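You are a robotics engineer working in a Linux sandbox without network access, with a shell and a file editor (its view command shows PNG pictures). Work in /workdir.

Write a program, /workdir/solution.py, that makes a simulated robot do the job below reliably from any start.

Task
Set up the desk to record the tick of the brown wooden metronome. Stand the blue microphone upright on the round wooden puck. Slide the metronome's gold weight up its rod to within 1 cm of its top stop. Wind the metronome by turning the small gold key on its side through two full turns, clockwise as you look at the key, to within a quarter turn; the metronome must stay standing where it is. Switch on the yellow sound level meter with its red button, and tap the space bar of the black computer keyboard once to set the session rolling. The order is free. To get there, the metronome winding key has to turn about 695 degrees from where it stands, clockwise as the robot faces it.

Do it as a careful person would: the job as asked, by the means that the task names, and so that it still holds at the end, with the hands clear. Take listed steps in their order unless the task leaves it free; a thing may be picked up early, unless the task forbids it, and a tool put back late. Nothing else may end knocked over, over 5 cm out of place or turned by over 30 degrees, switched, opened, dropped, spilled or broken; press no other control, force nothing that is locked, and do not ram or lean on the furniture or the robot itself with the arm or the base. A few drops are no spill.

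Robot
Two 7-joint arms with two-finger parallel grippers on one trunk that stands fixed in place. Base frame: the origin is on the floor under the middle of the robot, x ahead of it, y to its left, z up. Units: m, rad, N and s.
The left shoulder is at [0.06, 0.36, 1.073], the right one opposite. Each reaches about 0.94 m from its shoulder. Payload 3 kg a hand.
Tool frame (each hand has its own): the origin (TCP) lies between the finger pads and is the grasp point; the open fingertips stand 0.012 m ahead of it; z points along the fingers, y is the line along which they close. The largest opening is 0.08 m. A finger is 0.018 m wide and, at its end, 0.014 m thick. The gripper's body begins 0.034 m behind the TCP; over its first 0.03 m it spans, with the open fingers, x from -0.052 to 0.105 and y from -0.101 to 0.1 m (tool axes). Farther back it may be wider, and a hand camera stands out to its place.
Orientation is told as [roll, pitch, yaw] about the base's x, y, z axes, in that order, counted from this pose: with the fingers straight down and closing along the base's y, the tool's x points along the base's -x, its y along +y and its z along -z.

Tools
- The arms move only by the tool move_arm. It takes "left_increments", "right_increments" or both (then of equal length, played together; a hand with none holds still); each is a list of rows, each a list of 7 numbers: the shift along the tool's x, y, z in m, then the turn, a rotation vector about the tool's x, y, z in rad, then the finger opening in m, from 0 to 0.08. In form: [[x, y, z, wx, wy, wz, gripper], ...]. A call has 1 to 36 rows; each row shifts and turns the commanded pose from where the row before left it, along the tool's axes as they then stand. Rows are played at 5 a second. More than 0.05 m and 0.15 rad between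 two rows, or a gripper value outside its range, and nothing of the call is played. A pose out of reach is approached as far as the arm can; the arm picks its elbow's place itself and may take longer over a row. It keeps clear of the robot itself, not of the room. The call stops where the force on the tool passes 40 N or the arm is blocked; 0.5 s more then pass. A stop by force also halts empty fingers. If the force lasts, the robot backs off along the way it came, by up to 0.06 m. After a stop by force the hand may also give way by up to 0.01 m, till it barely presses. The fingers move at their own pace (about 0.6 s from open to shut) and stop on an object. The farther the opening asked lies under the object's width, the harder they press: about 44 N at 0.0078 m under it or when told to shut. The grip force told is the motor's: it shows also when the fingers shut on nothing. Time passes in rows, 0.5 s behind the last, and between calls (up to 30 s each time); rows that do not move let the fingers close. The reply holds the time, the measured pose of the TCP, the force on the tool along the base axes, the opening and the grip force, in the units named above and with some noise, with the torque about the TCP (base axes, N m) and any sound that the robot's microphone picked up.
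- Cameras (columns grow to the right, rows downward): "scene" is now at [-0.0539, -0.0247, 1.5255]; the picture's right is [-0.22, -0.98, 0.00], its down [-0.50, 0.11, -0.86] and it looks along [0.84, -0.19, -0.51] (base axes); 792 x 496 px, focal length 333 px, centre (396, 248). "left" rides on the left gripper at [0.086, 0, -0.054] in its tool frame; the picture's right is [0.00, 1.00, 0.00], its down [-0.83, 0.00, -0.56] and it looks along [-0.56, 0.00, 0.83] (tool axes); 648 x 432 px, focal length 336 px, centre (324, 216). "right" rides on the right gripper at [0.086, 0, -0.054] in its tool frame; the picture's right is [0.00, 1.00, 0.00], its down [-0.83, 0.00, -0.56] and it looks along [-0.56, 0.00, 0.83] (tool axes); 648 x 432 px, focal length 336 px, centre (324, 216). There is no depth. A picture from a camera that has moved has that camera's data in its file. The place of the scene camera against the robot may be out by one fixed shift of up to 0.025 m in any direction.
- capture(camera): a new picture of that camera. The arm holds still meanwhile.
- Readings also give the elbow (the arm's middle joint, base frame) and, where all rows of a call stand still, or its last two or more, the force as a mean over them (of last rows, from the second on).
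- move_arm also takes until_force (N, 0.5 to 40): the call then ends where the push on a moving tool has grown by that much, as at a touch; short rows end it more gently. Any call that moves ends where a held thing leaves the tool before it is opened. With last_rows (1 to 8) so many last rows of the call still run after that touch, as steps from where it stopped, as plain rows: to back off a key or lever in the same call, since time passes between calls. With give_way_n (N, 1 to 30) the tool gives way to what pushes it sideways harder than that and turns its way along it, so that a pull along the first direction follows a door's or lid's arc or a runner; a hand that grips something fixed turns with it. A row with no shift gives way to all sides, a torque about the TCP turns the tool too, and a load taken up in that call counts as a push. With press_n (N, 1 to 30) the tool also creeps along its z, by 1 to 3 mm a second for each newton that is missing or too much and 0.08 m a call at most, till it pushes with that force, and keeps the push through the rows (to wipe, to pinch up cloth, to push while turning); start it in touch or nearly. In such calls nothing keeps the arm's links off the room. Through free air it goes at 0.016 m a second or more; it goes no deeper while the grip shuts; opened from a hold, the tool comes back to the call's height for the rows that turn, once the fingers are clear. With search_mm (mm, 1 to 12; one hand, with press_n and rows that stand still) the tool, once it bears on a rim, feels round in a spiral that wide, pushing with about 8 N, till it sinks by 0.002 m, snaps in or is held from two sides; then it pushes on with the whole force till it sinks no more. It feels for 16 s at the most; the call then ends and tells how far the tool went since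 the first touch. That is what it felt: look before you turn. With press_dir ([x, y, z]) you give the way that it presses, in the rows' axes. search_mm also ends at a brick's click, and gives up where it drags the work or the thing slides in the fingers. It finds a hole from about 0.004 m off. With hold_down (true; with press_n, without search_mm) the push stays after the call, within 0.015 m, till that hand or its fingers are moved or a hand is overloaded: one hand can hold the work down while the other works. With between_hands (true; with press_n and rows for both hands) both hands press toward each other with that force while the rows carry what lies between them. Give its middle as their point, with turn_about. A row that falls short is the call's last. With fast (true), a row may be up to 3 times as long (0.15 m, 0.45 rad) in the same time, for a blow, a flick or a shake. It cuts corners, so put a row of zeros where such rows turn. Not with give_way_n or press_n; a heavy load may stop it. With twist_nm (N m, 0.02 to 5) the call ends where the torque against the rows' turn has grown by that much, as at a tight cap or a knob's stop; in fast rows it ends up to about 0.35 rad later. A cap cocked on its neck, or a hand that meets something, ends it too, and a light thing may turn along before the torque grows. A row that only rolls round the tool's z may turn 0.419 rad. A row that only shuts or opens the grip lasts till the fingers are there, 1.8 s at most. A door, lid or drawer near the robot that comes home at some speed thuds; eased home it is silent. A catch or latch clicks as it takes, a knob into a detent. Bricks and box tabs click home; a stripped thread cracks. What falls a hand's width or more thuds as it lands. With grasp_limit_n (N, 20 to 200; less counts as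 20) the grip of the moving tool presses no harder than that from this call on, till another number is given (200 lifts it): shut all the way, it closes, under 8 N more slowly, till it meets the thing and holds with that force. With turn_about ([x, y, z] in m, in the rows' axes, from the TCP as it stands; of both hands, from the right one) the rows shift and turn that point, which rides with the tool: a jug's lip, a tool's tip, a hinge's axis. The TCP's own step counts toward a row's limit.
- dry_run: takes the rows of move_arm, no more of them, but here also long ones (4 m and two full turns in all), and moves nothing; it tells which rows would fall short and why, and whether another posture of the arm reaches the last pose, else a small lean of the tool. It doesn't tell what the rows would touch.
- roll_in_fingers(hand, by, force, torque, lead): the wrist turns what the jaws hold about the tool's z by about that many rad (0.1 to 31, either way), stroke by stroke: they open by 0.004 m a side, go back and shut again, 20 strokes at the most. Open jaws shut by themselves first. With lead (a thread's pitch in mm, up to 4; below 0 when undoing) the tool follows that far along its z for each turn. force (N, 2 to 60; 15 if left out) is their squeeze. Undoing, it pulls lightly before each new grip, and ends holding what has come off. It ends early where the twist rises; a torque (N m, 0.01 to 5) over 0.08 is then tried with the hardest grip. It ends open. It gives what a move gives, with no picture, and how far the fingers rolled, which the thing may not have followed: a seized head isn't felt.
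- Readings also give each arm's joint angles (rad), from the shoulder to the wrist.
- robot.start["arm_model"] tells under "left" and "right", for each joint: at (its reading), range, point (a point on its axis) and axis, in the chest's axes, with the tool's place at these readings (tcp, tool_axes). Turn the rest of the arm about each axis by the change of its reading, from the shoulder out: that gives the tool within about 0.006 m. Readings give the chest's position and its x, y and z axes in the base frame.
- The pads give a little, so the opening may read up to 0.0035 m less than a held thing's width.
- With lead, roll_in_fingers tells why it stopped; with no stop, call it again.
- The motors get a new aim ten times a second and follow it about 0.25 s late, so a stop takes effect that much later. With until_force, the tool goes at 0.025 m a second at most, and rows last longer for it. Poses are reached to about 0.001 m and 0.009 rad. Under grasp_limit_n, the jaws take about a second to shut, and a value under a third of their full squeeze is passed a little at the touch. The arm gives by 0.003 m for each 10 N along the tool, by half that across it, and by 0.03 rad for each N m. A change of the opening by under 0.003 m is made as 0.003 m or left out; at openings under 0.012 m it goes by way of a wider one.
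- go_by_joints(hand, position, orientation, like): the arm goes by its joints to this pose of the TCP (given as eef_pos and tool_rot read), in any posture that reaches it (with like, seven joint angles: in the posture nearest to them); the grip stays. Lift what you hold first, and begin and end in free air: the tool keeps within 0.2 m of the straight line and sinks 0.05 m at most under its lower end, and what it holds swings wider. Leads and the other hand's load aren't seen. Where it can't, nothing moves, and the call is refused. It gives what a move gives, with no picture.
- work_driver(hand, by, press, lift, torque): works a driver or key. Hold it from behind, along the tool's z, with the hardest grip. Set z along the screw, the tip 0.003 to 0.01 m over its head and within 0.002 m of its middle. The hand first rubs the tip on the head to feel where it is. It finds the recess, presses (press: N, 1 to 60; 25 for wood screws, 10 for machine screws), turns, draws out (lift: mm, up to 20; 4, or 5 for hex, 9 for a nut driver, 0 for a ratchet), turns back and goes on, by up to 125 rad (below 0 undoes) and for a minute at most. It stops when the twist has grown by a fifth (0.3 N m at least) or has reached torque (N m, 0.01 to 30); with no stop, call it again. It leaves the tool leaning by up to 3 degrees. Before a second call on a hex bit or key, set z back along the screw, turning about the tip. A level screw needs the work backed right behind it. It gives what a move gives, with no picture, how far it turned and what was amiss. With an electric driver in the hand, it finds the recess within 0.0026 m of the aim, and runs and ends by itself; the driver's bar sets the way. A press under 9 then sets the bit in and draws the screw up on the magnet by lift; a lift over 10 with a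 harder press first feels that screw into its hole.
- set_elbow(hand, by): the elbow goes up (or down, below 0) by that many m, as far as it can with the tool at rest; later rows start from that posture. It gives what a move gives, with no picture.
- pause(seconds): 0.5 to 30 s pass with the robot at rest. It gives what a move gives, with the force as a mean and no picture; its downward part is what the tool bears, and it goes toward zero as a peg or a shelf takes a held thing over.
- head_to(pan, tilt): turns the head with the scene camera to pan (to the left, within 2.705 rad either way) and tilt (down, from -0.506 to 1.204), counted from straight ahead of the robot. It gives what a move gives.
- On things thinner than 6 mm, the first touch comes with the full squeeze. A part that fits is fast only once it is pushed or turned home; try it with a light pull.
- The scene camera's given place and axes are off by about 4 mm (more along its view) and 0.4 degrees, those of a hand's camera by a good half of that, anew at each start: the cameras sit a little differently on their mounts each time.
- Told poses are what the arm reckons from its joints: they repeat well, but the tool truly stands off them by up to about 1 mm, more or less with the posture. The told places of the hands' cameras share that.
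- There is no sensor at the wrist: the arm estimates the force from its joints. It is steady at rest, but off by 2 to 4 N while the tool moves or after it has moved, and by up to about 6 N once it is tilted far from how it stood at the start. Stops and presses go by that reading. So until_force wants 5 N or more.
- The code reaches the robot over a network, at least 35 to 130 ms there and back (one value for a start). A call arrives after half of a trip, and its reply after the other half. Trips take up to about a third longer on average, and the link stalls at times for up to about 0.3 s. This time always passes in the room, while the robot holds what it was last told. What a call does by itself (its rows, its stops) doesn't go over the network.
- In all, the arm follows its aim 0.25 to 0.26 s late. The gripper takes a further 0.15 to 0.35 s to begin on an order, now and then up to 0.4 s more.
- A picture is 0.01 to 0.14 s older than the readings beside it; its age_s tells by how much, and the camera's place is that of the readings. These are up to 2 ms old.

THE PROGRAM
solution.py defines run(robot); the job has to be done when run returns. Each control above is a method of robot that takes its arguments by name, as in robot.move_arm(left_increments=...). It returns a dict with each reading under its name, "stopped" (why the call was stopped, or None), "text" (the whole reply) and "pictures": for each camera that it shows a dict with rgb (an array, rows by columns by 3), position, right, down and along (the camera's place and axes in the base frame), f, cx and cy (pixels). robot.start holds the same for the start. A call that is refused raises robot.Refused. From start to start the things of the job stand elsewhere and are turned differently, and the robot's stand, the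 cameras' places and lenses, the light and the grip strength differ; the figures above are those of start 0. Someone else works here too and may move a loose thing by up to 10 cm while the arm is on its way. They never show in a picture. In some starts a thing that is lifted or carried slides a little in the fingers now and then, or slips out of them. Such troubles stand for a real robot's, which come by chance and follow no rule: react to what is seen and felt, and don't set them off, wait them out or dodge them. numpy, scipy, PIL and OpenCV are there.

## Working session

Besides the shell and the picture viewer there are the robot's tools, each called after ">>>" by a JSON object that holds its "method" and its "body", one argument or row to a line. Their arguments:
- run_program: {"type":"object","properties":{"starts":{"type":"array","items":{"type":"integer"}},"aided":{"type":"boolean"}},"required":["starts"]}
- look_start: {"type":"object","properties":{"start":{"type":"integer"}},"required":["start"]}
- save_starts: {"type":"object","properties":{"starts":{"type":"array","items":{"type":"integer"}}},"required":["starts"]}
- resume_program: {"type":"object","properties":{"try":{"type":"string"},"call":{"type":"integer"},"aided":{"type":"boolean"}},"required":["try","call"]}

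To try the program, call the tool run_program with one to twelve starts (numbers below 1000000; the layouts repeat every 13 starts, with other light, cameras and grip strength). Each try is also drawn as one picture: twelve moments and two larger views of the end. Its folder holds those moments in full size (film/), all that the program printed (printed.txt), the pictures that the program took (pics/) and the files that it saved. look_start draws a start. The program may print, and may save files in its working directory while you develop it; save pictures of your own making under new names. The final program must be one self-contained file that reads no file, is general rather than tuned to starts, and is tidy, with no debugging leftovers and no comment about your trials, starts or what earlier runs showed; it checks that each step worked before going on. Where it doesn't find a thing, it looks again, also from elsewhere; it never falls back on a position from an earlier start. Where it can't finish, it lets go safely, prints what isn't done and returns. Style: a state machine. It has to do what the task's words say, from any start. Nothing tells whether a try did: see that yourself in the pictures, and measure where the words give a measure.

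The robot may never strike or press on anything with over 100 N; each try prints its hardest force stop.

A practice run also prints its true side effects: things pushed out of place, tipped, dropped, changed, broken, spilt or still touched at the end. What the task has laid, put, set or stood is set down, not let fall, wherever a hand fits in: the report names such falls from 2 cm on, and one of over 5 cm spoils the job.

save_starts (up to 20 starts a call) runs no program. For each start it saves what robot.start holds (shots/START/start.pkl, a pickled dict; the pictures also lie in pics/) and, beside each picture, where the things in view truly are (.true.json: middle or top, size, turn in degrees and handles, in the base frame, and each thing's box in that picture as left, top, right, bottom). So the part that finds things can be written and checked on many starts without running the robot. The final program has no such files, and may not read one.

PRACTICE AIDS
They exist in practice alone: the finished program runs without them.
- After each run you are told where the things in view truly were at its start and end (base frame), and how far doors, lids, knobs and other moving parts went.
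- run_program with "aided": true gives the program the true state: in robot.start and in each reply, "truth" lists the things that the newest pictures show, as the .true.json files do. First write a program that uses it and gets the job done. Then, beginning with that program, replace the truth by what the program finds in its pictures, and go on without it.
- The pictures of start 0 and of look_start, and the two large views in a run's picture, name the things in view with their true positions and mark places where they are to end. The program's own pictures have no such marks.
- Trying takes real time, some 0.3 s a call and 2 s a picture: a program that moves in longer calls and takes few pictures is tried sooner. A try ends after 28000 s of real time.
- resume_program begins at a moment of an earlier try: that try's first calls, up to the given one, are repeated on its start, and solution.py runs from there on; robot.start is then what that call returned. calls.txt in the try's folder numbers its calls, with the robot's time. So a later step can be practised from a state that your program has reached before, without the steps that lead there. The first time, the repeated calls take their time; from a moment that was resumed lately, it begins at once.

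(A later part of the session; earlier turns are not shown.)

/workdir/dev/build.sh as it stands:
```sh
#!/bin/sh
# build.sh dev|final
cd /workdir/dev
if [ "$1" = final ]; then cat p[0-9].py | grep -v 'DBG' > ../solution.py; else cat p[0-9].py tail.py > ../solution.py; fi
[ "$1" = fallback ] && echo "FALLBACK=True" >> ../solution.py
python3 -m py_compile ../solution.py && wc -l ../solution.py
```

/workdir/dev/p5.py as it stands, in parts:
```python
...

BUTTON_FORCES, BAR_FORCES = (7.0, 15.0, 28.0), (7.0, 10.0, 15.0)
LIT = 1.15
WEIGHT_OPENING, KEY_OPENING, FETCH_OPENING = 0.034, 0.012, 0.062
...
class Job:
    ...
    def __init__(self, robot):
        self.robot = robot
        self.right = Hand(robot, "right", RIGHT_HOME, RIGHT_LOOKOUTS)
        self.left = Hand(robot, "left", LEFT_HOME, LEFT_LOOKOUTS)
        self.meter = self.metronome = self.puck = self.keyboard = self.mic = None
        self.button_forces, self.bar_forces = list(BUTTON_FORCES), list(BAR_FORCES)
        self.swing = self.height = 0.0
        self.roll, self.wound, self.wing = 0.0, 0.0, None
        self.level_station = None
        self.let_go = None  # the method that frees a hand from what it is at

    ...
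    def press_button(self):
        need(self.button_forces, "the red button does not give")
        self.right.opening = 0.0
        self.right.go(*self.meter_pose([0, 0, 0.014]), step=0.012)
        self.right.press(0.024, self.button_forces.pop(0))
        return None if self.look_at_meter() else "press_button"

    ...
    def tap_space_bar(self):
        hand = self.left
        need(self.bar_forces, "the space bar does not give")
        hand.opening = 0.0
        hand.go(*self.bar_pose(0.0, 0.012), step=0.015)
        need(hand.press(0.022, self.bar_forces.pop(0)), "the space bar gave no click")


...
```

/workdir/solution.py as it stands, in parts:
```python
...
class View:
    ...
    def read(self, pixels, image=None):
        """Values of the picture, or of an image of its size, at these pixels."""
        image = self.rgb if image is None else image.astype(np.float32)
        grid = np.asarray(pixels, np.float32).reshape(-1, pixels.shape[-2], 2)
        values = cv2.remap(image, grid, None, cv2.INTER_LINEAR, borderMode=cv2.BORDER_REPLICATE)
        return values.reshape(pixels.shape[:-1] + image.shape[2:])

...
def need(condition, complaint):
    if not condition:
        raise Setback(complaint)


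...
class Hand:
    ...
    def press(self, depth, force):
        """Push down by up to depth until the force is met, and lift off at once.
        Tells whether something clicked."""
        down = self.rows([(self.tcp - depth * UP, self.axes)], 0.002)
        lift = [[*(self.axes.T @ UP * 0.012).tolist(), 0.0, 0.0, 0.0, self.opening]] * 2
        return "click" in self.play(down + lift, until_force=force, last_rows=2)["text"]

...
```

>>> {"method": "run_program", "body": {
  "starts": [105]
}}

```text
start 105: the program ran to its end; ended at 355 s after 151 calls; force stops 0; side effects: none; picture: runs/022_start105/film.png
truly, at the start (base frame, m): ribbon microphone middle [0.896, 0.307, 0.835], turned 137.0 degrees; record rest puck middle [0.898, 0.084, 0.77], turned 72.0 degrees; metronome weight middle [0.75, -0.23, 0.902], slid to 0.04 (shut 0.0, open 0.075); metronome winding key middle [0.679, -0.28, 0.79], turned to 25.0 degrees (shut 0.0, open 360.0); level meter power button middle [0.882, -0.09, 0.791], slid to -0.0 (shut 0.0, open 0.003); space bar middle [0.688, 0.18, 0.784], slid to -0.0 (shut 0.0, open 0.004); metronome rod middle [0.75, -0.23, 0.877], turned to 0.0 degrees (shut 0.0, open 22.0); metronome middle [0.75, -0.269, 0.86], turned 180.0 degrees; keypad enter key middle [0.693, -0.103, 0.784], slid to -0.0 (shut 0.0, open 0.004); keypad period key middle [0.684, -0.084, 0.784], slid to -0.0 (shut 0.0, open 0.004); keypad three key middle [0.703, -0.084, 0.784], slid to -0.0 (shut 0.0, open 0.004); keypad plus key middle [0.73, -0.103, 0.784], slid to -0.0 (shut 0.0, open 0.004); keypad zero key middle [0.684, -0.056, 0.784], slid to -0.0 (shut 0.0, open 0.004); keypad six key middle [0.721, -0.084, 0.784], slid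 to -0.0 (shut 0.0, open 0.004); keypad two key middle [0.703, -0.065, 0.784], slid to -0.0 (shut 0.0, open 0.004); keypad five key middle [0.722, -0.066, 0.784], slid to -0.0 (shut 0.0, open 0.004)
truly, at the end (base frame, m): ribbon microphone middle [0.896, 0.307, 0.835], turned 137.0 degrees; record rest puck middle [0.898, 0.084, 0.77], turned 72.0 degrees; metronome weight middle [0.75, -0.23, 0.902], slid to 0.04 (shut 0.0, open 0.075); metronome winding key middle [0.679, -0.28, 0.79], turned to 25.0 degrees (shut 0.0, open 360.0); level meter power button middle [0.882, -0.09, 0.791], slid to -0.0 (shut 0.0, open 0.003); space bar middle [0.688, 0.18, 0.784], slid to -0.0 (shut 0.0, open 0.004); metronome rod middle [0.75, -0.23, 0.877], turned to 0.0 degrees (shut 0.0, open 22.0); metronome middle [0.75, -0.269, 0.86], turned 180.0 degrees; keypad enter key middle [0.693, -0.103, 0.784], slid to -0.0 (shut 0.0, open 0.004); keypad period key middle [0.684, -0.084, 0.784], slid to -0.0 (shut 0.0, open 0.004); keypad three key middle [0.703, -0.084, 0.784], slid to -0.0 (shut 0.0, open 0.004); keypad plus key middle [0.73, -0.103, 0.784], slid to -0.0 (shut 0.0, open 0.004); keypad zero key middle [0.684, -0.056, 0.784], slid to -0.0 (shut 0.0, open 0.004); control key middle [0.689, 0.297, 0.784], slid to -0.0 (shut 0.0, open 0.004); keypad six key middle [0.721, -0.084, 0.784], slid to -0.0 (shut 0.0, open 0.004); keypad two key middle [0.703, -0.065, 0.784], slid to -0.0 (shut 0.0, open 0.004)
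truly, parts that move: metronome weight slides from 0 (shut) to 75 (open) mm: 40 at the start, 40 to 40 on the way, 40 at the end; metronome winding key turns from 0 (shut) to 360 (open) degrees: 25 at the start, 25 to 25 on the way, 25 at the end; level meter power button slides from 0 (shut) to 3 (open) mm: -0 at the start, -0 to -0 on the way, -0 at the end; space bar slides from 0 (shut) to 4 (open) mm: -0 at the start, -0 to 3.6 on the way, -0 at the end; metronome rod turns from 0 (shut) to 22 (open) degrees: 0 at the start, 0 to 0 on the way, 0 at the end; keypad enter key slides from 0 (shut) to 4 (open) mm: -0 at the start, -0 to -0 on the way, -0 at the end; keypad period key slides from 0 (shut) to 4 (open) mm: -0 at the start, -0 to -0 on the way, -0 at the end; keypad three key slides from 0 (shut) to 4 (open) mm: -0 at the start, -0 to -0 on the way, -0 at the end
```

```bash
cd /workdir && cut -c1-330 runs/022_start105/bars.txt
```

```text
old 0 True None 0.0072 15.8 t: 15.8 | left_eef_pos: [0.6811, 0.182, 0.8215] | left_tool_rot: [0.005, -0.002, -0.019] | left_force: [-0.2, 0.2, -0.5] | left_torque: [0.09, -0.01, 0.12] | left_gripper_width: 0.0 | left_grasp_force: 32.2 | left_
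old 1 True None -0.0058 20.8 
old 2 True None 0.0069 25.9 
old 3 True None 0.0072 30.8 
old 4 True None 0.0065 35.8 
old 5 True None -0.0055 40.7 
old 6 True None 0.0065 45.7 
old 7 True None -0.0059 50.7 
old 8 True None 0.0072 55.8 
old 9 True None 0.0077 60.6 
old 10 True None 0.0077 65.6 
old 11 True None -0.0054 70.5 
old 12 True None 0.0064 75.5 
old 13 True None 0.0059 80.6 
old 14 True None 0.0062 85.6 
old 15 True None 0.0073 90.5 
old 16 True None -0.0059 95.5 
old 17 True None 0.0059 100.6 
old 18 True None 0.0066 105.6 
old 19 True None 0.0072 110.6 
old 20 True None 0.0061 115.6 
old 21 True None 0.0067 120.8 
old 22 True None 0.0063 125.7 
old 23 True None 0.0061 130.8 
old 24 True None -0.0051 135.8 
old 25 True None 0.0058 140.8 
old 26 True None -0.0065 145.8 
old 27 True None 0.0069 150.7 
old 28 True None 0.0053 155.8 
old 29 True None 0.0059 160.9 
new 0 True None 0.005 166.2 t: 166.2 | left_eef_pos: [0.6818, 0.1816, 0.8194] | left_tool_rot: [0.005, -0.002, -0.016] | left_force: [-1.1, -0.7, -1.0] | left_torque: [0.16, -0.16, -0.07] | left_gripper_width: 0.0 | left_grasp_force: 32.3 | l
new 1 True None -0.0056 171.4 
new 2 True None 0.0056 176.7 
new 3 True None 0.0052 182.0 
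new 4 True None 0.0052 187.2 
new 5 True None 0.0055 192.5 
new 6 True None 0.0056 197.8 
new 7 True None 0.0062 203.1 
new 8 True None -0.0056 208.3 
new 9 True None 0.0054 213.6 
new 10 True None 0.0062 218.8 
new 11 True None 0.0054 224.1 
new 12 True None 0.0055 229.4 
new 13 True None 0.0057 234.6 
new 14 True None 0.006 239.9 
new 15 True None -0.0047 245.2 
new 16 True None 0.0058 250.4 
new 17 True None -0.0047 255.7 
new 18 True None 0.0049 261.1 
new 19 True None 0.0059 266.3 
new 20 True None 0.0056 271.6 
new 21 True None 0.0058 276.9 
new 22 True None 0.0057 282.1 
new 23 True None 0.0061 287.4 
new 24 True None 0.0054 292.7 
new 25 True None 0.0056 297.9 
new 26 True None 0.0059 303.2 
new 27 True None 0.0061 308.5 
new 28 True None 0.0061 313.8 
new 29 True None 0.0062 319.0 
depth -1 -0.001 [-1.3, 0.0, 1.9]
depth 0 0.0 [-1.5, 0.0, 1.9]
depth 1 0.0009 [-1.7, 0.1, 2.4]
depth 2 0.0017 [-1.8, 0.1, 2.1]
depth 3 0.0029 [-1.6, 0.0, 2.1]
depth 4 0.0039 [-1.3, 0.2, 2.3]
depth 5 0.0044 [-1.4, 0.4, 4.0]
depth 6 0.0045 [-3.7, 1.1, 8.6]
depth 7 0.0046 [-5.7, 1.7, 12.6]
depth 8 0.0046 [-8.5, 2.6, 18.7]
depth 9 0.0047 [-13.5, 4.3, 28.7]
```

```bash
cd /workdir/dev && python3 - <<'EOF'
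s=open('p5.py').read()
s=s.replace("BUTTON_FORCES, BAR_FORCES = (7.0, 15.0, 28.0), (7.0, 10.0, 15.0)\n",
"# The depth and the force of one press after another, until the control gives.\nBUTTON_PRESSES = ((0.024, 7.0), (0.024, 15.0), (0.024, 28.0))\nBAR_PRESSES = ((0.018, 7.0), (0.021, 10.0), (0.024, 15.0))\n")
s=s.replace("self.button_forces, self.bar_forces = list(BUTTON_FORCES), list(BAR_FORCES)","self.button_presses, self.bar_presses = list(BUTTON_PRESSES), list(BAR_PRESSES)")
s=s.replace("need(self.button_forces,","need(self.button_presses,").replace("self.right.press(0.024, self.button_forces.pop(0))","self.right.press(*self.button_presses.pop(0))")
s=s.replace("need(self.bar_forces,","need(self.bar_presses,").replace("hand.press(0.022, self.bar_forces.pop(0))","hand.press(*self.bar_presses.pop(0))")
open('p5.py','w').write(s)
EOF
grep -n "PRESSES\|_presses\|_forces\|FORCES" p5.py; ./build.sh final; diff ../final_v1.py.txt ../solution.py; grep -n "DBG\|print(" ../solution.py; grep -h -o "press_button" /workdir/runs/*/log.txt | wc -l;  ls /workdir/runs/*/log.txt | wc -l
```

```text
9:BUTTON_PRESSES = ((0.024, 7.0), (0.024, 15.0), (0.024, 28.0))
10:BAR_PRESSES = ((0.018, 7.0), (0.021, 10.0), (0.024, 15.0))
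64:        self.button_presses, self.bar_presses = list(BUTTON_PRESSES), list(BAR_PRESSES)
123:        need(self.button_presses, "the red button does not give")
126:        self.right.press(*self.button_presses.pop(0))
390:        need(self.bar_presses, "the space bar does not give")
393:        need(hand.press(*self.bar_presses.pop(0)), "the space bar gave no click")
1249 ../solution.py
860c860,862
< BUTTON_FORCES, BAR_FORCES = (7.0, 15.0, 28.0), (7.0, 10.0, 15.0)
---
> # The depth and the force of one press after another, until the control gives.
> BUTTON_PRESSES = ((0.024, 7.0), (0.024, 15.0), (0.024, 28.0))
> BAR_PRESSES = ((0.018, 7.0), (0.021, 10.0), (0.024, 15.0))
914c916
<         self.button_forces, self.bar_forces = list(BUTTON_FORCES), list(BAR_FORCES)
---
>         self.button_presses, self.bar_presses = list(BUTTON_PRESSES), list(BAR_PRESSES)
973c975
<         need(self.button_forces, "the red button does not give")
---
>         need(self.button_presses, "the red button does not give")
976c978
<         self.right.press(0.024, self.button_forces.pop(0))
---
>         self.right.press(*self.button_presses.pop(0))
1240c1242
<         need(self.bar_forces, "the space bar does not give")
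---
>         need(self.bar_presses, "the space bar does not give")
1243c1245
<         need(hand.press(0.022, self.bar_forces.pop(0)), "the space bar gave no click")
---
>         need(hand.press(*self.bar_presses.pop(0)), "the space bar gave no click")
927:        print("Not done: " + "; ".join(undone) if undone else "The desk is set up.")
938:            print(f"Setback in {name}: {trouble}")
16
41
```

```bash
cp /workdir/solution.py /workdir/final_v2.py.txt
```

```text
(no output)
```

>>> {"method": "run_program", "body": {
  "starts": [208,211,214,216,218,220,209]
}}

```text
start 208: the program ran to its end; ended at 250 s after 127 calls; force stops 0; side effects: none; picture: runs/023_start208/film.png
truly, at the start (base frame, m): ribbon microphone middle [0.775, 0.314, 0.835], turned 64.0 degrees; record rest puck middle [0.82, 0.03, 0.77], turned -90.0 degrees; metronome weight middle [0.7, -0.28, 0.902], slid to 0.04 (shut 0.0, open 0.075); metronome winding key middle [0.629, -0.33, 0.79], turned to 25.0 degrees (shut 0.0, open 360.0); level meter power button middle [0.832, -0.14, 0.791], slid to -0.0 (shut 0.0, open 0.003); space bar middle [0.638, 0.13, 0.784], slid to -0.0 (shut 0.0, open 0.004); b key middle [0.656, 0.133, 0.784], slid to -0.0 (shut 0.0, open 0.004); n key middle [0.656, 0.114, 0.784], slid to -0.0 (shut 0.0, open 0.004); v key middle [0.657, 0.151, 0.784], slid to -0.0 (shut 0.0, open 0.004); m key middle [0.656, 0.095, 0.784], slid to -0.0 (shut 0.0, open 0.004); c key middle [0.657, 0.17, 0.784], slid to -0.0 (shut 0.0, open 0.004); h key middle [0.675, 0.123, 0.784], slid to -0.0 (shut 0.0, open 0.004); g key middle [0.675, 0.142, 0.784], slid to -0.0 (shut 0.0, open 0.004); comma key middle [0.656, 0.076, 0.784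], slid to -0.0 (shut 0.0, open 0.004); j key middle [0.675, 0.104, 0.784], slid to -0.0 (shut 0.0, open 0.004); f key middle [0.675, 0.16, 0.784], slid to -0.0 (shut 0.0, open 0.004)
truly, at the end (base frame, m): ribbon microphone middle [0.819, 0.032, 0.855], turned 44.0 degrees; record rest puck middle [0.82, 0.03, 0.77], turned -90.0 degrees; metronome weight middle [0.702, -0.276, 0.933], slid to 0.0708 (shut 0.0, open 0.075); metronome winding key middle [0.631, -0.327, 0.79], turned to 728.9 degrees (shut 0.0, open 360.0); level meter power button middle [0.832, -0.14, 0.791], slid to -0.0 (shut 0.0, open 0.003); space bar middle [0.638, 0.13, 0.784], slid to -0.0 (shut 0.0, open 0.004); metronome rod middle [0.702, -0.277, 0.877], turned to -0.0 degrees (shut 0.0, open 22.0); metronome middle [0.702, -0.316, 0.86], turned 180.0 degrees; control key middle [0.639, 0.247, 0.784], slid to -0.0 (shut 0.0, open 0.004); system key middle [0.639, 0.224, 0.784], slid to -0.0 (shut 0.0, open 0.004); shift key middle [0.658, 0.238, 0.784], slid to -0.0 (shut 0.0, open 0.004); caps key middle [0.677, 0.242, 0.784], slid to -0.0 (shut 0.0, open 0.004); alt key middle [0.639, 0.201, 0.784], slid to -0.0 (shut 0.0, open 0.004); z key middle [0.657, 0.207, 0.784], slid to -0.0 (shut 0.0, open 0.004); pop filter middle [0.569, 0.703, 1.114], turned to 0.0 degrees (shut 0.0, open 50.0); a key middle [0.676, 0.216, 0.784], slid to -0.0 (shut 0.0, open 0.004)
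truly, parts that move: metronome weight slides from 0 (shut) to 75 (open) mm: 40 at the start, 39.9 to 71.8 on the way, 70.8 at the end; metronome winding key turns from 0 (shut) to 360 (open) degrees: 25 at the start, 24.9 to 728.9 on the way, 728.9 at the end; level meter power button slides from 0 (shut) to 3 (open) mm: -0 at the start, -0 to -0 on the way, -0 at the end; space bar slides from 0 (shut) to 4 (open) mm: -0 at the start, -0 to -0 on the way, -0 at the end; b key slides from 0 (shut) to 4 (open) mm: -0 at the start, -0 to -0 on the way, -0 at the end; n key slides from 0 (shut) to 4 (open) mm: -0 at the start, -0 to -0 on the way, -0 at the end; v key slides from 0 (shut) to 4 (open) mm: -0 at the start, -0 to -0 on the way, -0 at the end; m key slides from 0 (shut) to 4 (open) mm: -0 at the start, -0 to -0 on the way, -0 at the end
The desk is set up.

start 211: the program ran to its end; ended at 250 s after 122 calls; force stops 0; side effects: none; picture: runs/023_start211/film.png
truly, at the start (base frame, m): ribbon microphone middle [0.893, 0.325, 0.835], turned 82.0 degrees; record rest puck middle [0.87, 0.08, 0.77], turned -90.0 degrees; metronome weight middle [0.75, -0.23, 0.902], slid to 0.04 (shut 0.0, open 0.075); metronome winding key middle [0.679, -0.28, 0.79], turned to 25.0 degrees (shut 0.0, open 360.0); level meter power button middle [0.882, -0.09, 0.791], slid to -0.0 (shut 0.0, open 0.003); space bar middle [0.688, 0.18, 0.784], slid to -0.0 (shut 0.0, open 0.004); alt key middle [0.689, 0.251, 0.784], slid to -0.0 (shut 0.0, open 0.004); v key middle [0.707, 0.201, 0.784], slid to -0.0 (shut 0.0, open 0.004); c key middle [0.707, 0.22, 0.784], slid to -0.0 (shut 0.0, open 0.004); system key middle [0.689, 0.274, 0.784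], slid to -0.0 (shut 0.0, open 0.004); b key middle [0.706, 0.183, 0.784], slid to -0.0 (shut 0.0, open 0.004); x key middle [0.707, 0.239, 0.784], slid to -0.0 (shut 0.0, open 0.004); n key middle [0.706, 0.164, 0.784], slid to -0.0 (shut 0.0, open 0.004); z key middle [0.707, 0.257, 0.784], slid to -0.0 (shut 0.0, open 0.004); control key middle [0.689, 0.297, 0.784], slid to -0.0 (shut 0.0, open 0.004); m key middle [0.706, 0.145, 0.784], slid to -0.0 (shut 0.0, open 0.004)
truly, at the end (base frame, m): ribbon microphone middle [0.871, 0.081, 0.856], turned 66.0 degrees; record rest puck middle [0.87, 0.08, 0.77], turned -90.0 degrees; metronome weight middle [0.746, -0.229, 0.934], slid to 0.0728 (shut 0.0, open 0.075); metronome winding key middle [0.678, -0.284, 0.79], turned to 728.2 degrees (shut 0.0, open 360.0); level meter power button middle [0.882, -0.09, 0.791], slid to -0.0 (shut 0.0, open 0.003); space bar middle [0.688, 0.18, 0.784], slid to -0.0 (shut 0.0, open 0.004); metronome rod middle [0.746, -0.23, 0.877], turned to -0.0 degrees (shut 0.0, open 22.0); control key middle [0.689, 0.297, 0.784], slid to -0.0 (shut 0.0, open 0.004); system key middle [0.689, 0.274, 0.784], slid to -0.0 (shut 0.0, open 0.004); alt key middle [0.689, 0.251, 0.784], slid to -0.0 (shut 0.0, open 0.004); shift key middle [0.708, 0.288, 0.784], slid to -0.0 (shut 0.0, open 0.004); z key middle [0.707, 0.257, 0.784], slid to -0.0 (shut 0.0, open 0.004); x key middle [0.707, 0.239, 0.784], slid to -0.0 (shut 0.0, open 0.004); metronome middle [0.748, -0.269, 0.86], turned -177.0 degrees; caps key middle [0.727, 0.292, 0.784], slid to -0.0 (shut 0.0, open 0.004); a key middle [0.726, 0.266, 0.784], slid to -0.0 (shut 0.0, open 0.004)
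truly, parts that move: metronome weight slides from 0 (shut) to 75 (open) mm: 40 at the start, 39.9 to 73.4 on the way, 72.8 at the end; metronome winding key turns from 0 (shut) to 360 (open) degrees: 25 at the start, 24.4 to 728.2 on the way, 728.2 at the end; level meter power button slides from 0 (shut) to 3 (open) mm: -0 at the start, -0 to -0 on the way, -0 at the end; space bar slides from 0 (shut) to 4 (open) mm: -0 at the start, -0 to -0 on the way, -0 at the end; alt key slides from 0 (shut) to 4 (open) mm: -0 at the start, -0 to -0 on the way, -0 at the end; v key slides from 0 (shut) to 4 (open) mm: -0 at the start, -0 to -0 on the way, -0 at the end; c key slides from 0 (shut) to 4 (open) mm: -0 at the start, -0 to -0 on the way, -0 at the end; system key slides from 0 (shut) to 4 (open) mm: -0 at the start, -0 to -0 on the way, -0 at the end
The desk is set up.

start 214: the program ran to its end; ended at 238 s after 122 calls; force stops 0; side effects: none; picture: runs/023_start214/film.png
truly, at the start (base frame, m): ribbon microphone middle [0.781, 0.218, 0.835], turned -123.0 degrees; record rest puck middle [0.77, 0.08, 0.77], turned -90.0 degrees; metronome weight middle [0.65, -0.23, 0.902], slid to 0.04 (shut 0.0, open 0.075); metronome winding key middle [0.579, -0.28, 0.79], turned to 25.0 degrees (shut 0.0, open 360.0); level meter power button middle [0.782, -0.09, 0.791], slid to -0.0 (shut 0.0, open 0.003); space bar middle [0.588, 0.18, 0.784], slid to -0.0 (shut 0.0, open 0.004); nine key middle [0.662, 0.13, 0.784], slid to -0.0 (shut 0.0, open 0.004); eight key middle [0.662, 0.149, 0.784], slid to -0.0 (shut 0.0, open 0.004); i key middle [0.643, 0.14, 0.784], slid to -0.0 (shut 0.0, open 0.004); o key middle [0.643, 0.121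, 0.784], slid to -0.0 (shut 0.0, open 0.004); zero key middle [0.661, 0.112, 0.784], slid to -0.0 (shut 0.0, open 0.004); f seven key middle [0.687, 0.139, 0.784], slid to -0.0 (shut 0.0, open 0.004); f eight key middle [0.686, 0.121, 0.784], slid to -0.0 (shut 0.0, open 0.004); u key middle [0.643, 0.159, 0.784], slid to -0.0 (shut 0.0, open 0.004); seven key middle [0.662, 0.168, 0.784], slid to -0.0 (shut 0.0, open 0.004); f six key middle [0.687, 0.158, 0.784], slid to -0.0 (shut 0.0, open 0.004)
truly, at the end (base frame, m): ribbon microphone middle [0.772, 0.081, 0.855], turned -132.0 degrees; record rest puck middle [0.77, 0.08, 0.77], turned -90.0 degrees; metronome weight middle [0.648, -0.227, 0.933], slid to 0.0716 (shut 0.0, open 0.075); metronome winding key middle [0.579, -0.281, 0.79], turned to 727.7 degrees (shut 0.0, open 360.0); level meter power button middle [0.782, -0.09, 0.791], slid to -0.0 (shut 0.0, open 0.003); space bar middle [0.588, 0.18, 0.784], slid to -0.0 (shut 0.0, open 0.004); metronome rod middle [0.648, -0.228, 0.877], turned to 0.0 degrees (shut 0.0, open 22.0); metronome middle [0.65, -0.267, 0.86], turned -177.0 degrees; control key middle [0.589, 0.297, 0.784], slid to -0.0 (shut 0.0, open 0.004); system key middle [0.589, 0.274, 0.784], slid to -0.0 (shut 0.0, open 0.004); shift key middle [0.608, 0.288, 0.784], slid to -0.0 (shut 0.0, open 0.004); alt key middle [0.589, 0.251, 0.784], slid to -0.0 (shut 0.0, open 0.004); caps key middle [0.627, 0.292, 0.784], slid to -0.0 (shut 0.0, open 0.004); z key middle [0.607, 0.257, 0.784], slid to -0.0 (shut 0.0, open 0.004); a key middle [0.626, 0.266, 0.784], slid to -0.0 (shut 0.0, open 0.004); tab key middle [0.645, 0.294, 0.784], slid to -0.0 (shut 0.0, open 0.004)
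truly, parts that move: metronome weight slides from 0 (shut) to 75 (open) mm: 40 at the start, 40 to 71.9 on the way, 71.6 at the end; metronome winding key turns from 0 (shut) to 360 (open) degrees: 25 at the start, 24.3 to 727.7 on the way, 727.7 at the end; level meter power button slides from 0 (shut) to 3 (open) mm: -0 at the start, -0 to -0 on the way, -0 at the end; space bar slides from 0 (shut) to 4 (open) mm: -0 at the start, -0 to -0 on the way, -0 at the end; nine key slides from 0 (shut) to 4 (open) mm: -0 at the start, -0 to -0 on the way, -0 at the end; eight key slides from 0 (shut) to 4 (open) mm: -0 at the start, -0 to -0 on the way, -0 at the end; i key slides from 0 (shut) to 4 (open) mm: -0 at the start, -0 to -0 on the way, -0 at the end; o key slides from 0 (shut) to 4 (open) mm: -0 at the start, -0 to -0 on the way, -0 at the end
The desk is set up.

start 216: the program ran to its end; ended at 248 s after 124 calls; force stops 0; side effects: none; picture: runs/023_start216/film.png
truly, at the start (base frame, m): ribbon microphone middle [0.628, 0.367, 0.835], turned -175.0 degrees; record rest puck middle [0.77, 0.08, 0.77], turned -90.0 degrees; metronome weight middle [0.65, -0.23, 0.902], slid to 0.04 (shut 0.0, open 0.075); metronome winding key middle [0.579, -0.28, 0.79], turned to 25.0 degrees (shut 0.0, open 360.0); level meter power button middle [0.782, -0.09, 0.791], slid to -0.0 (shut 0.0, open 0.003); space bar middle [0.588, 0.18, 0.784], slid to -0.0 (shut 0.0, open 0.004); metronome rod middle [0.65, -0.23, 0.877], turned to 0.0 degrees (shut 0.0, open 22.0); metronome middle [0.65, -0.269, 0.86], turned 180.0 degrees; comma key middle [0.606, 0.126, 0.784], slid to -0.0 (shut 0.0, open 0.004); m key middle [0.606, 0.145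, 0.784], slid to -0.0 (shut 0.0, open 0.004); right alt key middle [0.587, 0.11, 0.784], slid to -0.0 (shut 0.0, open 0.004); period key middle [0.605, 0.108, 0.784], slid to -0.0 (shut 0.0, open 0.004); k key middle [0.624, 0.136, 0.784], slid to -0.0 (shut 0.0, open 0.004); n key middle [0.606, 0.164, 0.784], slid to -0.0 (shut 0.0, open 0.004); l key middle [0.624, 0.117, 0.784], slid to -0.0 (shut 0.0, open 0.004); j key middle [0.625, 0.154, 0.784], slid to -0.0 (shut 0.0, open 0.004)
truly, at the end (base frame, m): ribbon microphone middle [0.77, 0.081, 0.855], turned 163.0 degrees; record rest puck middle [0.77, 0.08, 0.77], turned -90.0 degrees; metronome weight middle [0.647, -0.226, 0.934], slid to 0.0728 (shut 0.0, open 0.075); metronome winding key middle [0.579, -0.281, 0.79], turned to 728.5 degrees (shut 0.0, open 360.0); level meter power button middle [0.782, -0.09, 0.791], slid to -0.0 (shut 0.0, open 0.003); space bar middle [0.588, 0.18, 0.784], slid to -0.0 (shut 0.0, open 0.004); metronome rod middle [0.647, -0.227, 0.877], turned to -0.1 degrees (shut 0.0, open 22.0); metronome middle [0.649, -0.266, 0.86], turned -177.0 degrees; control key middle [0.589, 0.297, 0.784], slid to -0.0 (shut 0.0, open 0.004); system key middle [0.589, 0.274, 0.784], slid to -0.0 (shut 0.0, open 0.004); shift key middle [0.608, 0.288, 0.784], slid to -0.0 (shut 0.0, open 0.004); alt key middle [0.589, 0.251, 0.784], slid to -0.0 (shut 0.0, open 0.004); caps key middle [0.627, 0.292, 0.784], slid to -0.0 (shut 0.0, open 0.004); z key middle [0.607, 0.257, 0.784], slid to -0.0 (shut 0.0, open 0.004); a key middle [0.626, 0.266, 0.784], slid to -0.0 (shut 0.0, open 0.004); tab key middle [0.645, 0.294, 0.784], slid to -0.0 (shut 0.0, open 0.004)
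truly, parts that move: metronome weight slides from 0 (shut) to 75 (open) mm: 40 at the start, 40 to 73.2 on the way, 72.8 at the end; metronome winding key turns from 0 (shut) to 360 (open) degrees: 25 at the start, 24.3 to 728.5 on the way, 728.5 at the end; level meter power button slides from 0 (shut) to 3 (open) mm: -0 at the start, -0 to -0 on the way, -0 at the end; space bar slides from 0 (shut) to 4 (open) mm: -0 at the start, -0 to -0 on the way, -0 at the end; metronome rod turns from 0 (shut) to 22 (open) degrees: 0 at the start, -0.3 to 0.3 on the way, -0.1 at the end; comma key slides from 0 (shut) to 4 (open) mm: -0 at the start, -0 to -0 on the way, -0 at the end; m key slides from 0 (shut) to 4 (open) mm: -0 at the start, -0 to -0 on the way, -0 at the end; right alt key slides from 0 (shut) to 4 (open) mm: -0 at the start, -0 to -0 on the way, -0 at the end
The desk is set up.

start 218: the program ran to its end; ended at 244 s after 130 calls; force stops 0; side effects: none; picture: runs/023_start218/film.png
truly, at the start (base frame, m): ribbon microphone middle [0.799, 0.213, 0.835], turned 74.0 degrees; record rest puck middle [0.77, 0.08, 0.77], turned -90.0 degrees; metronome weight middle [0.65, -0.23, 0.902], slid to 0.04 (shut 0.0, open 0.075); metronome winding key middle [0.579, -0.28, 0.79], turned to 25.0 degrees (shut 0.0, open 360.0); level meter power button middle [0.782, -0.09, 0.791], slid to -0.0 (shut 0.0, open 0.003); space bar middle [0.588, 0.18, 0.784], slid to -0.0 (shut 0.0, open 0.004); metronome rod middle [0.65, -0.23, 0.877], turned to 0.0 degrees (shut 0.0, open 22.0); metronome middle [0.65, -0.269, 0.86], turned 180.0 degrees; right alt key middle [0.587, 0.11, 0.784], slid to -0.0 (shut 0.0, open 0.004);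 m key middle [0.606, 0.145, 0.784], slid to -0.0 (shut 0.0, open 0.004); n key middle [0.606, 0.164, 0.784], slid to -0.0 (shut 0.0, open 0.004); comma key middle [0.606, 0.126, 0.784], slid to -0.0 (shut 0.0, open 0.004); b key middle [0.606, 0.182, 0.784], slid to -0.0 (shut 0.0, open 0.004); function key middle [0.586, 0.087, 0.784], slid to -0.0 (shut 0.0, open 0.004); period key middle [0.605, 0.108, 0.784], slid to -0.0 (shut 0.0, open 0.004); v key middle [0.607, 0.201, 0.784], slid to -0.0 (shut 0.0, open 0.004)
truly, at the end (base frame, m): ribbon microphone middle [0.771, 0.081, 0.855], turned 64.0 degrees; record rest puck middle [0.77, 0.08, 0.77], turned -90.0 degrees; metronome weight middle [0.649, -0.226, 0.933], slid to 0.0718 (shut 0.0, open 0.075); metronome winding key middle [0.58, -0.279, 0.79], turned to 727.6 degrees (shut 0.0, open 360.0); level meter power button middle [0.782, -0.09, 0.791], slid to -0.0 (shut 0.0, open 0.003); space bar middle [0.588, 0.18, 0.784], slid to -0.0 (shut 0.0, open 0.004); metronome rod middle [0.649, -0.227, 0.877], turned to 0.1 degrees (shut 0.0, open 22.0); metronome middle [0.65, -0.266, 0.86], turned -178.0 degrees; control key middle [0.589, 0.297, 0.784], slid to -0.0 (shut 0.0, open 0.004); system key middle [0.589, 0.274, 0.784], slid to -0.0 (shut 0.0, open 0.004); shift key middle [0.608, 0.288, 0.784], slid to -0.0 (shut 0.0, open 0.004); alt key middle [0.589, 0.25, 0.784], slid to -0.0 (shut 0.0, open 0.004); caps key middle [0.627, 0.292, 0.784], slid to -0.0 (shut 0.0, open 0.004); z key middle [0.607, 0.257, 0.784], slid to -0.0 (shut 0.0, open 0.004); a key middle [0.626, 0.266, 0.784], slid to -0.0 (shut 0.0, open 0.004); tab key middle [0.645, 0.294, 0.784], slid to -0.0 (shut 0.0, open 0.004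)
truly, parts that move: metronome weight slides from 0 (shut) to 75 (open) mm: 40 at the start, 39.9 to 72.4 on the way, 71.8 at the end; metronome winding key turns from 0 (shut) to 360 (open) degrees: 25 at the start, 25 to 727.6 on the way, 727.6 at the end; level meter power button slides from 0 (shut) to 3 (open) mm: -0 at the start, -0 to -0 on the way, -0 at the end; space bar slides from 0 (shut) to 4 (open) mm: -0 at the start, -0 to -0 on the way, -0 at the end; metronome rod turns from 0 (shut) to 22 (open) degrees: 0 at the start, -0.1 to 0.5 on the way, 0.1 at the end; right alt key slides from 0 (shut) to 4 (open) mm: -0 at the start, -0 to -0 on the way, -0 at the end; m key slides from 0 (shut) to 4 (open) mm: -0 at the start, -0 to -0 on the way, -0 at the end; n key slides from 0 (shut) to 4 (open) mm: -0 at the start, -0 to -0 on the way, -0 at the end
The desk is set up.

start 220: the program ran to its end; ended at 245 s after 122 calls; force stops 0; side effects: none; picture: runs/023_start220/film.png
truly, at the start (base frame, m): ribbon microphone middle [0.844, 0.287, 0.835], turned 146.0 degrees; record rest puck middle [0.82, 0.03, 0.77], turned -90.0 degrees; metronome weight middle [0.7, -0.28, 0.902], slid to 0.04 (shut 0.0, open 0.075); metronome winding key middle [0.629, -0.33, 0.79], turned to 25.0 degrees (shut 0.0, open 360.0); level meter power button middle [0.832, -0.14, 0.791], slid to -0.0 (shut 0.0, open 0.003); space bar middle [0.638, 0.13, 0.784], slid to -0.0 (shut 0.0, open 0.004); metronome rod middle [0.7, -0.28, 0.877], turned to 0.0 degrees (shut 0.0, open 22.0); metronome middle [0.7, -0.319, 0.86], turned 180.0 degrees; n key middle [0.656, 0.114, 0.784], slid to -0.0 (shut 0.0, open 0.004); b key middle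 [0.656, 0.132, 0.784], slid to -0.0 (shut 0.0, open 0.004); h key middle [0.675, 0.123, 0.784], slid to -0.0 (shut 0.0, open 0.004); m key middle [0.656, 0.095, 0.784], slid to -0.0 (shut 0.0, open 0.004); j key middle [0.675, 0.104, 0.784], slid to -0.0 (shut 0.0, open 0.004); g key middle [0.675, 0.141, 0.784], slid to -0.0 (shut 0.0, open 0.004); v key middle [0.657, 0.151, 0.784], slid to -0.0 (shut 0.0, open 0.004); k key middle [0.674, 0.085, 0.784], slid to -0.0 (shut 0.0, open 0.004)
truly, at the end (base frame, m): ribbon microphone middle [0.821, 0.031, 0.856], turned 128.0 degrees; record rest puck middle [0.82, 0.03, 0.77], turned -90.0 degrees; metronome weight middle [0.699, -0.277, 0.934], slid to 0.0721 (shut 0.0, open 0.075); metronome winding key middle [0.63, -0.33, 0.79], turned to 729.4 degrees (shut 0.0, open 360.0); level meter power button middle [0.832, -0.14, 0.791], slid to -0.0 (shut 0.0, open 0.003); space bar middle [0.638, 0.13, 0.784], slid to -0.0 (shut 0.0, open 0.004); metronome rod middle [0.699, -0.277, 0.877], turned to -0.0 degrees (shut 0.0, open 22.0); control key middle [0.639, 0.247, 0.784], slid to -0.0 (shut 0.0, open 0.004); metronome middle [0.7, -0.316, 0.86], turned -178.0 degrees; system key middle [0.639, 0.224, 0.784], slid to -0.0 (shut 0.0, open 0.004); shift key middle [0.658, 0.238, 0.784], slid to -0.0 (shut 0.0, open 0.004); alt key middle [0.639, 0.2, 0.784], slid to -0.0 (shut 0.0, open 0.004); caps key middle [0.677, 0.242, 0.784], slid to -0.0 (shut 0.0, open 0.004); z key middle [0.657, 0.207, 0.784], slid to -0.0 (shut 0.0, open 0.004); a key middle [0.676, 0.216, 0.784], slid to -0.0 (shut 0.0, open 0.004); tab key middle [0.695, 0.244, 0.784], slid to -0.0 (shut 0.0, open 0.004)
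truly, parts that move: metronome weight slides from 0 (shut) to 75 (open) mm: 40 at the start, 40 to 72.3 on the way, 72.1 at the end; metronome winding key turns from 0 (shut) to 360 (open) degrees: 25 at the start, 24.5 to 729.4 on the way, 729.4 at the end; level meter power button slides from 0 (shut) to 3 (open) mm: -0 at the start, -0 to -0 on the way, -0 at the end; space bar slides from 0 (shut) to 4 (open) mm: -0 at the start, -0 to -0 on the way, -0 at the end; metronome rod turns from 0 (shut) to 22 (open) degrees: 0 at the start, -0.4 to 0.5 on the way, -0 at the end; n key slides from 0 (shut) to 4 (open) mm: -0 at the start, -0 to -0 on the way, -0 at the end; b key slides from 0 (shut) to 4 (open) mm: -0 at the start, -0 to -0 on the way, -0 at the end; h key slides from 0 (shut) to 4 (open) mm: -0 at the start, -0 to -0 on the way, -0 at the end
The desk is set up.

start 209: the program ran to its end; ended at 255 s after 128 calls; force stops 0; side effects: none; picture: runs/023_start209/film.png
truly, at the start (base frame, m): ribbon microphone middle [0.896, 0.307, 0.835], turned 137.0 degrees; record rest puck middle [0.898, 0.084, 0.77], turned 72.0 degrees; metronome weight middle [0.75, -0.23, 0.902], slid to 0.04 (shut 0.0, open 0.075); metronome winding key middle [0.679, -0.28, 0.79], turned to 25.0 degrees (shut 0.0, open 360.0); level meter power button middle [0.882, -0.09, 0.791], slid to -0.0 (shut 0.0, open 0.003); space bar middle [0.688, 0.18, 0.784], slid to -0.0 (shut 0.0, open 0.004); metronome rod middle [0.75, -0.23, 0.877], turned to 0.0 degrees (shut 0.0, open 22.0); right alt key middle [0.687, 0.11, 0.784], slid to -0.0 (shut 0.0, open 0.004); function key middle [0.686, 0.087, 0.784], slid to -0.0 (shut 0.0, open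 0.004); menu key middle [0.686, 0.063, 0.784], slid to -0.0 (shut 0.0, open 0.004); period key middle [0.705, 0.108, 0.784], slid to -0.0 (shut 0.0, open 0.004); comma key middle [0.706, 0.126, 0.784], slid to -0.0 (shut 0.0, open 0.004); right control key middle [0.686, 0.04, 0.784], slid to -0.0 (shut 0.0, open 0.004); slash key middle [0.705, 0.089, 0.784], slid to -0.0 (shut 0.0, open 0.004); m key middle [0.706, 0.145, 0.784], slid to -0.0 (shut 0.0, open 0.004); n key middle [0.706, 0.164, 0.784], slid to -0.0 (shut 0.0, open 0.004)
truly, at the end (base frame, m): ribbon microphone middle [0.901, 0.083, 0.855], turned 122.0 degrees; record rest puck middle [0.898, 0.084, 0.77], turned 72.0 degrees; metronome weight middle [0.746, -0.229, 0.932], slid to 0.0705 (shut 0.0, open 0.075); metronome winding key middle [0.678, -0.283, 0.79], turned to 727.9 degrees (shut 0.0, open 360.0); level meter power button middle [0.882, -0.09, 0.791], slid to -0.0 (shut 0.0, open 0.003); space bar middle [0.688, 0.18, 0.784], slid to -0.0 (shut 0.0, open 0.004); metronome rod middle [0.746, -0.229, 0.877], turned to 0.0 degrees (shut 0.0, open 22.0); control key middle [0.689, 0.297, 0.784], slid to -0.0 (shut 0.0, open 0.004); system key middle [0.689, 0.274, 0.784], slid to -0.0 (shut 0.0, open 0.004); alt key middle [0.689, 0.25, 0.784], slid to -0.0 (shut 0.0, open 0.004); shift key middle [0.708, 0.288, 0.784], slid to -0.0 (shut 0.0, open 0.004); z key middle [0.707, 0.257, 0.784], slid to -0.0 (shut 0.0, open 0.004); x key middle [0.707, 0.238, 0.784], slid to -0.0 (shut 0.0, open 0.004); metronome middle [0.748, -0.268, 0.86], turned -177.0 degrees; caps key middle [0.727, 0.292, 0.784], slid to -0.0 (shut 0.0, open 0.004); a key middle [0.726, 0.266, 0.784], slid to -0.0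 (shut 0.0, open 0.004)
truly, parts that move: metronome weight slides from 0 (shut) to 75 (open) mm: 40 at the start, 40 to 71.1 on the way, 70.5 at the end; metronome winding key turns from 0 (shut) to 360 (open) degrees: 25 at the start, 25 to 727.9 on the way, 727.9 at the end; level meter power button slides from 0 (shut) to 3 (open) mm: -0 at the start, -0 to -0 on the way, -0 at the end; space bar slides from 0 (shut) to 4 (open) mm: -0 at the start, -0 to -0 on the way, -0 at the end; metronome rod turns from 0 (shut) to 22 (open) degrees: 0 at the start, -0.2 to 0.2 on the way, 0 at the end; right alt key slides from 0 (shut) to 4 (open) mm: -0 at the start, -0 to -0 on the way, -0 at the end; function key slides from 0 (shut) to 4 (open) mm: -0 at the start, -0 to -0 on the way, -0 at the end; menu key slides from 0 (shut) to 4 (open) mm: -0 at the start, -0 to -0 on the way, -0 at the end
The desk is set up.
```

```bash
cd /workdir && ls runs/023_start208/pics | head -12; ls runs/023_start208/film; head -14 runs/023_start208/calls.txt; for d in runs/023_*; do echo $d $(ls $d/pics/*right.png | head -6 | xargs -n1 basename); done
```

```text
000_left.json
000_left.png
000_right.json
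000_right.png
000_scene.json
000_scene.png
003_right.json
003_right.png
010_right.json
010_right.png
015_right.json
015_right.png
00_0s.png
01_23s.png
02_40s.png
03_56s.png
04_76s.png
05_99s.png
06_114s.png
07_136s.png
08_161s.png
09_190s.png
10_215s.png
11_250s.png
1 2.7 s move_arm
2 4.3 s move_arm
3 4.5 s capture
4 8.7 s move_arm
5 12.1 s move_arm
6 14.7 s move_arm
7 16.0 s move_arm
8 16.2 s capture
9 19.1 s move_arm
10 23.2 s move_arm
11 24.6 s move_arm
12 24.8 s capture
13 26.5 s move_arm
14 33.5 s move_arm
runs/023_start208 000_right.png 003_right.png 010_right.png 015_right.png 019_right.png 024_right.png
runs/023_start209 000_right.png 003_right.png 010_right.png 015_right.png 019_right.png 024_right.png
runs/023_start211 000_right.png 003_right.png 010_right.png 015_right.png 019_right.png 024_right.png
runs/023_start214 000_right.png 003_right.png 010_right.png 015_right.png 019_right.png 024_right.png
runs/023_start216 000_right.png 003_right.png 010_right.png 015_right.png 019_right.png 024_right.png
runs/023_start218 000_right.png 003_right.png 010_right.png 015_right.png 019_right.png 021_right.png
runs/023_start220 000_right.png 003_right.png 010_right.png 015_right.png 019_right.png 024_right.png
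```

View /workdir/runs/023_start216/film.png

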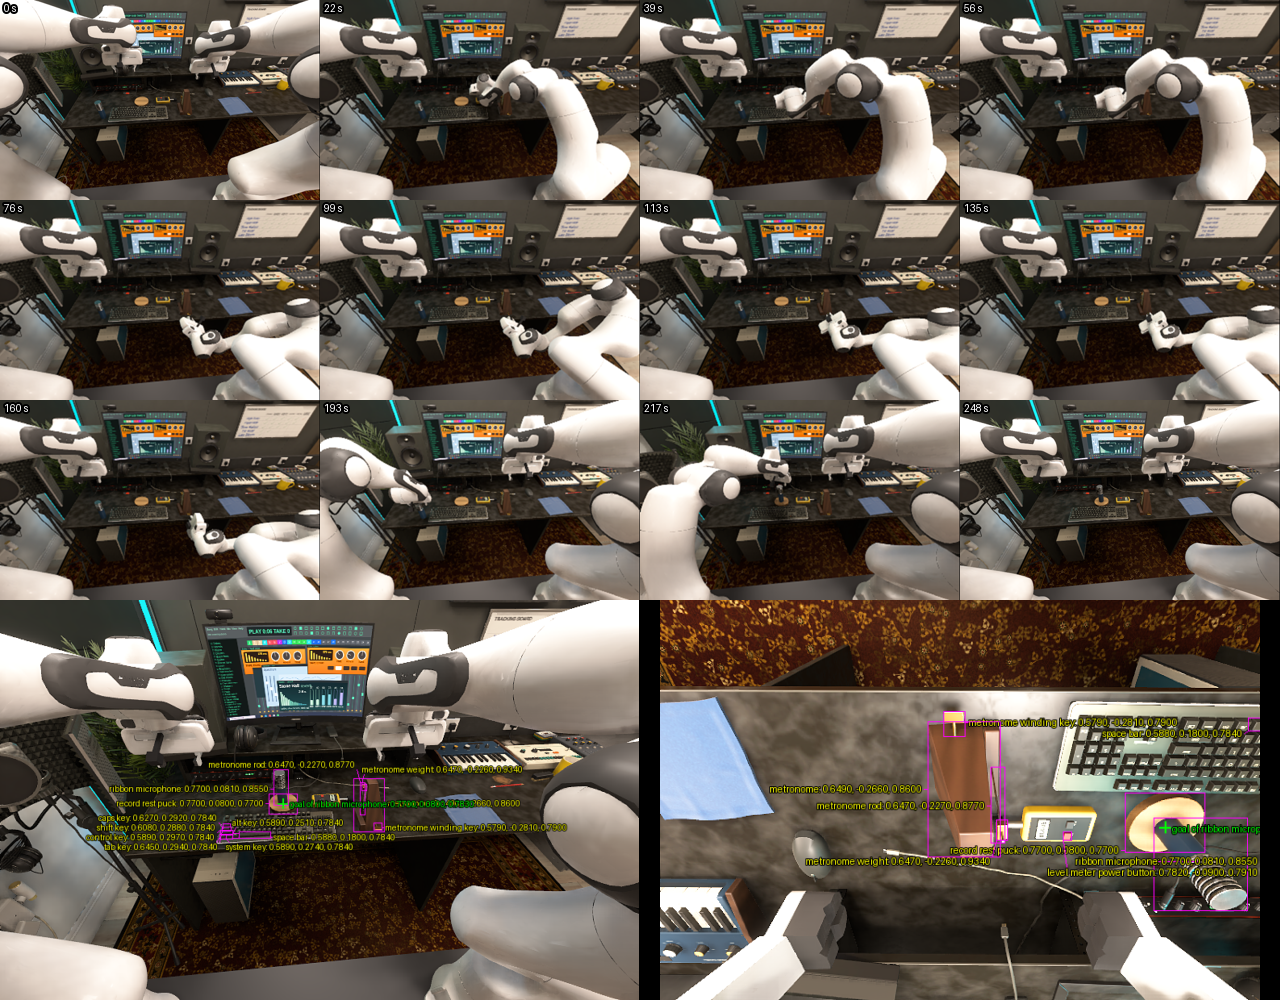

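```bash
cd /workdir/dev && cat > verify.py <<'EOF'
import sys,glob,json,numpy as np,cv2
from PIL import Image,ImageDraw
rows=[]
for d in sorted(sum([glob.glob('/workdir/runs/'+g) for g in sys.argv[1:]],[])):
    rs=sorted(glob.glob(d+'/pics/*_right.png'))
    tiles=[Image.open(p).convert('RGB').crop((174,110,474,310)).resize((240,160)) for p in rs[2:4]]
    f=Image.open(d+'/film.png').convert('RGB')
    tiles.append(f.crop((160,605,440,705)).resize((448,160),Image.LANCZOS))
    im=Image.new('RGB',(928,160));x=0
    for t in tiles: im.paste(t,(x,0));x+=t.width
    ImageDraw.Draw(im).text((2,2),d.split('/')[-1],fill=(255,255,0))
    rows.append(np.array(im))
Image.fromarray(np.vstack(rows)).save('/workdir/v/verify.png')
EOF
python3 verify.py '023_*'
```

```text
(no output)
```

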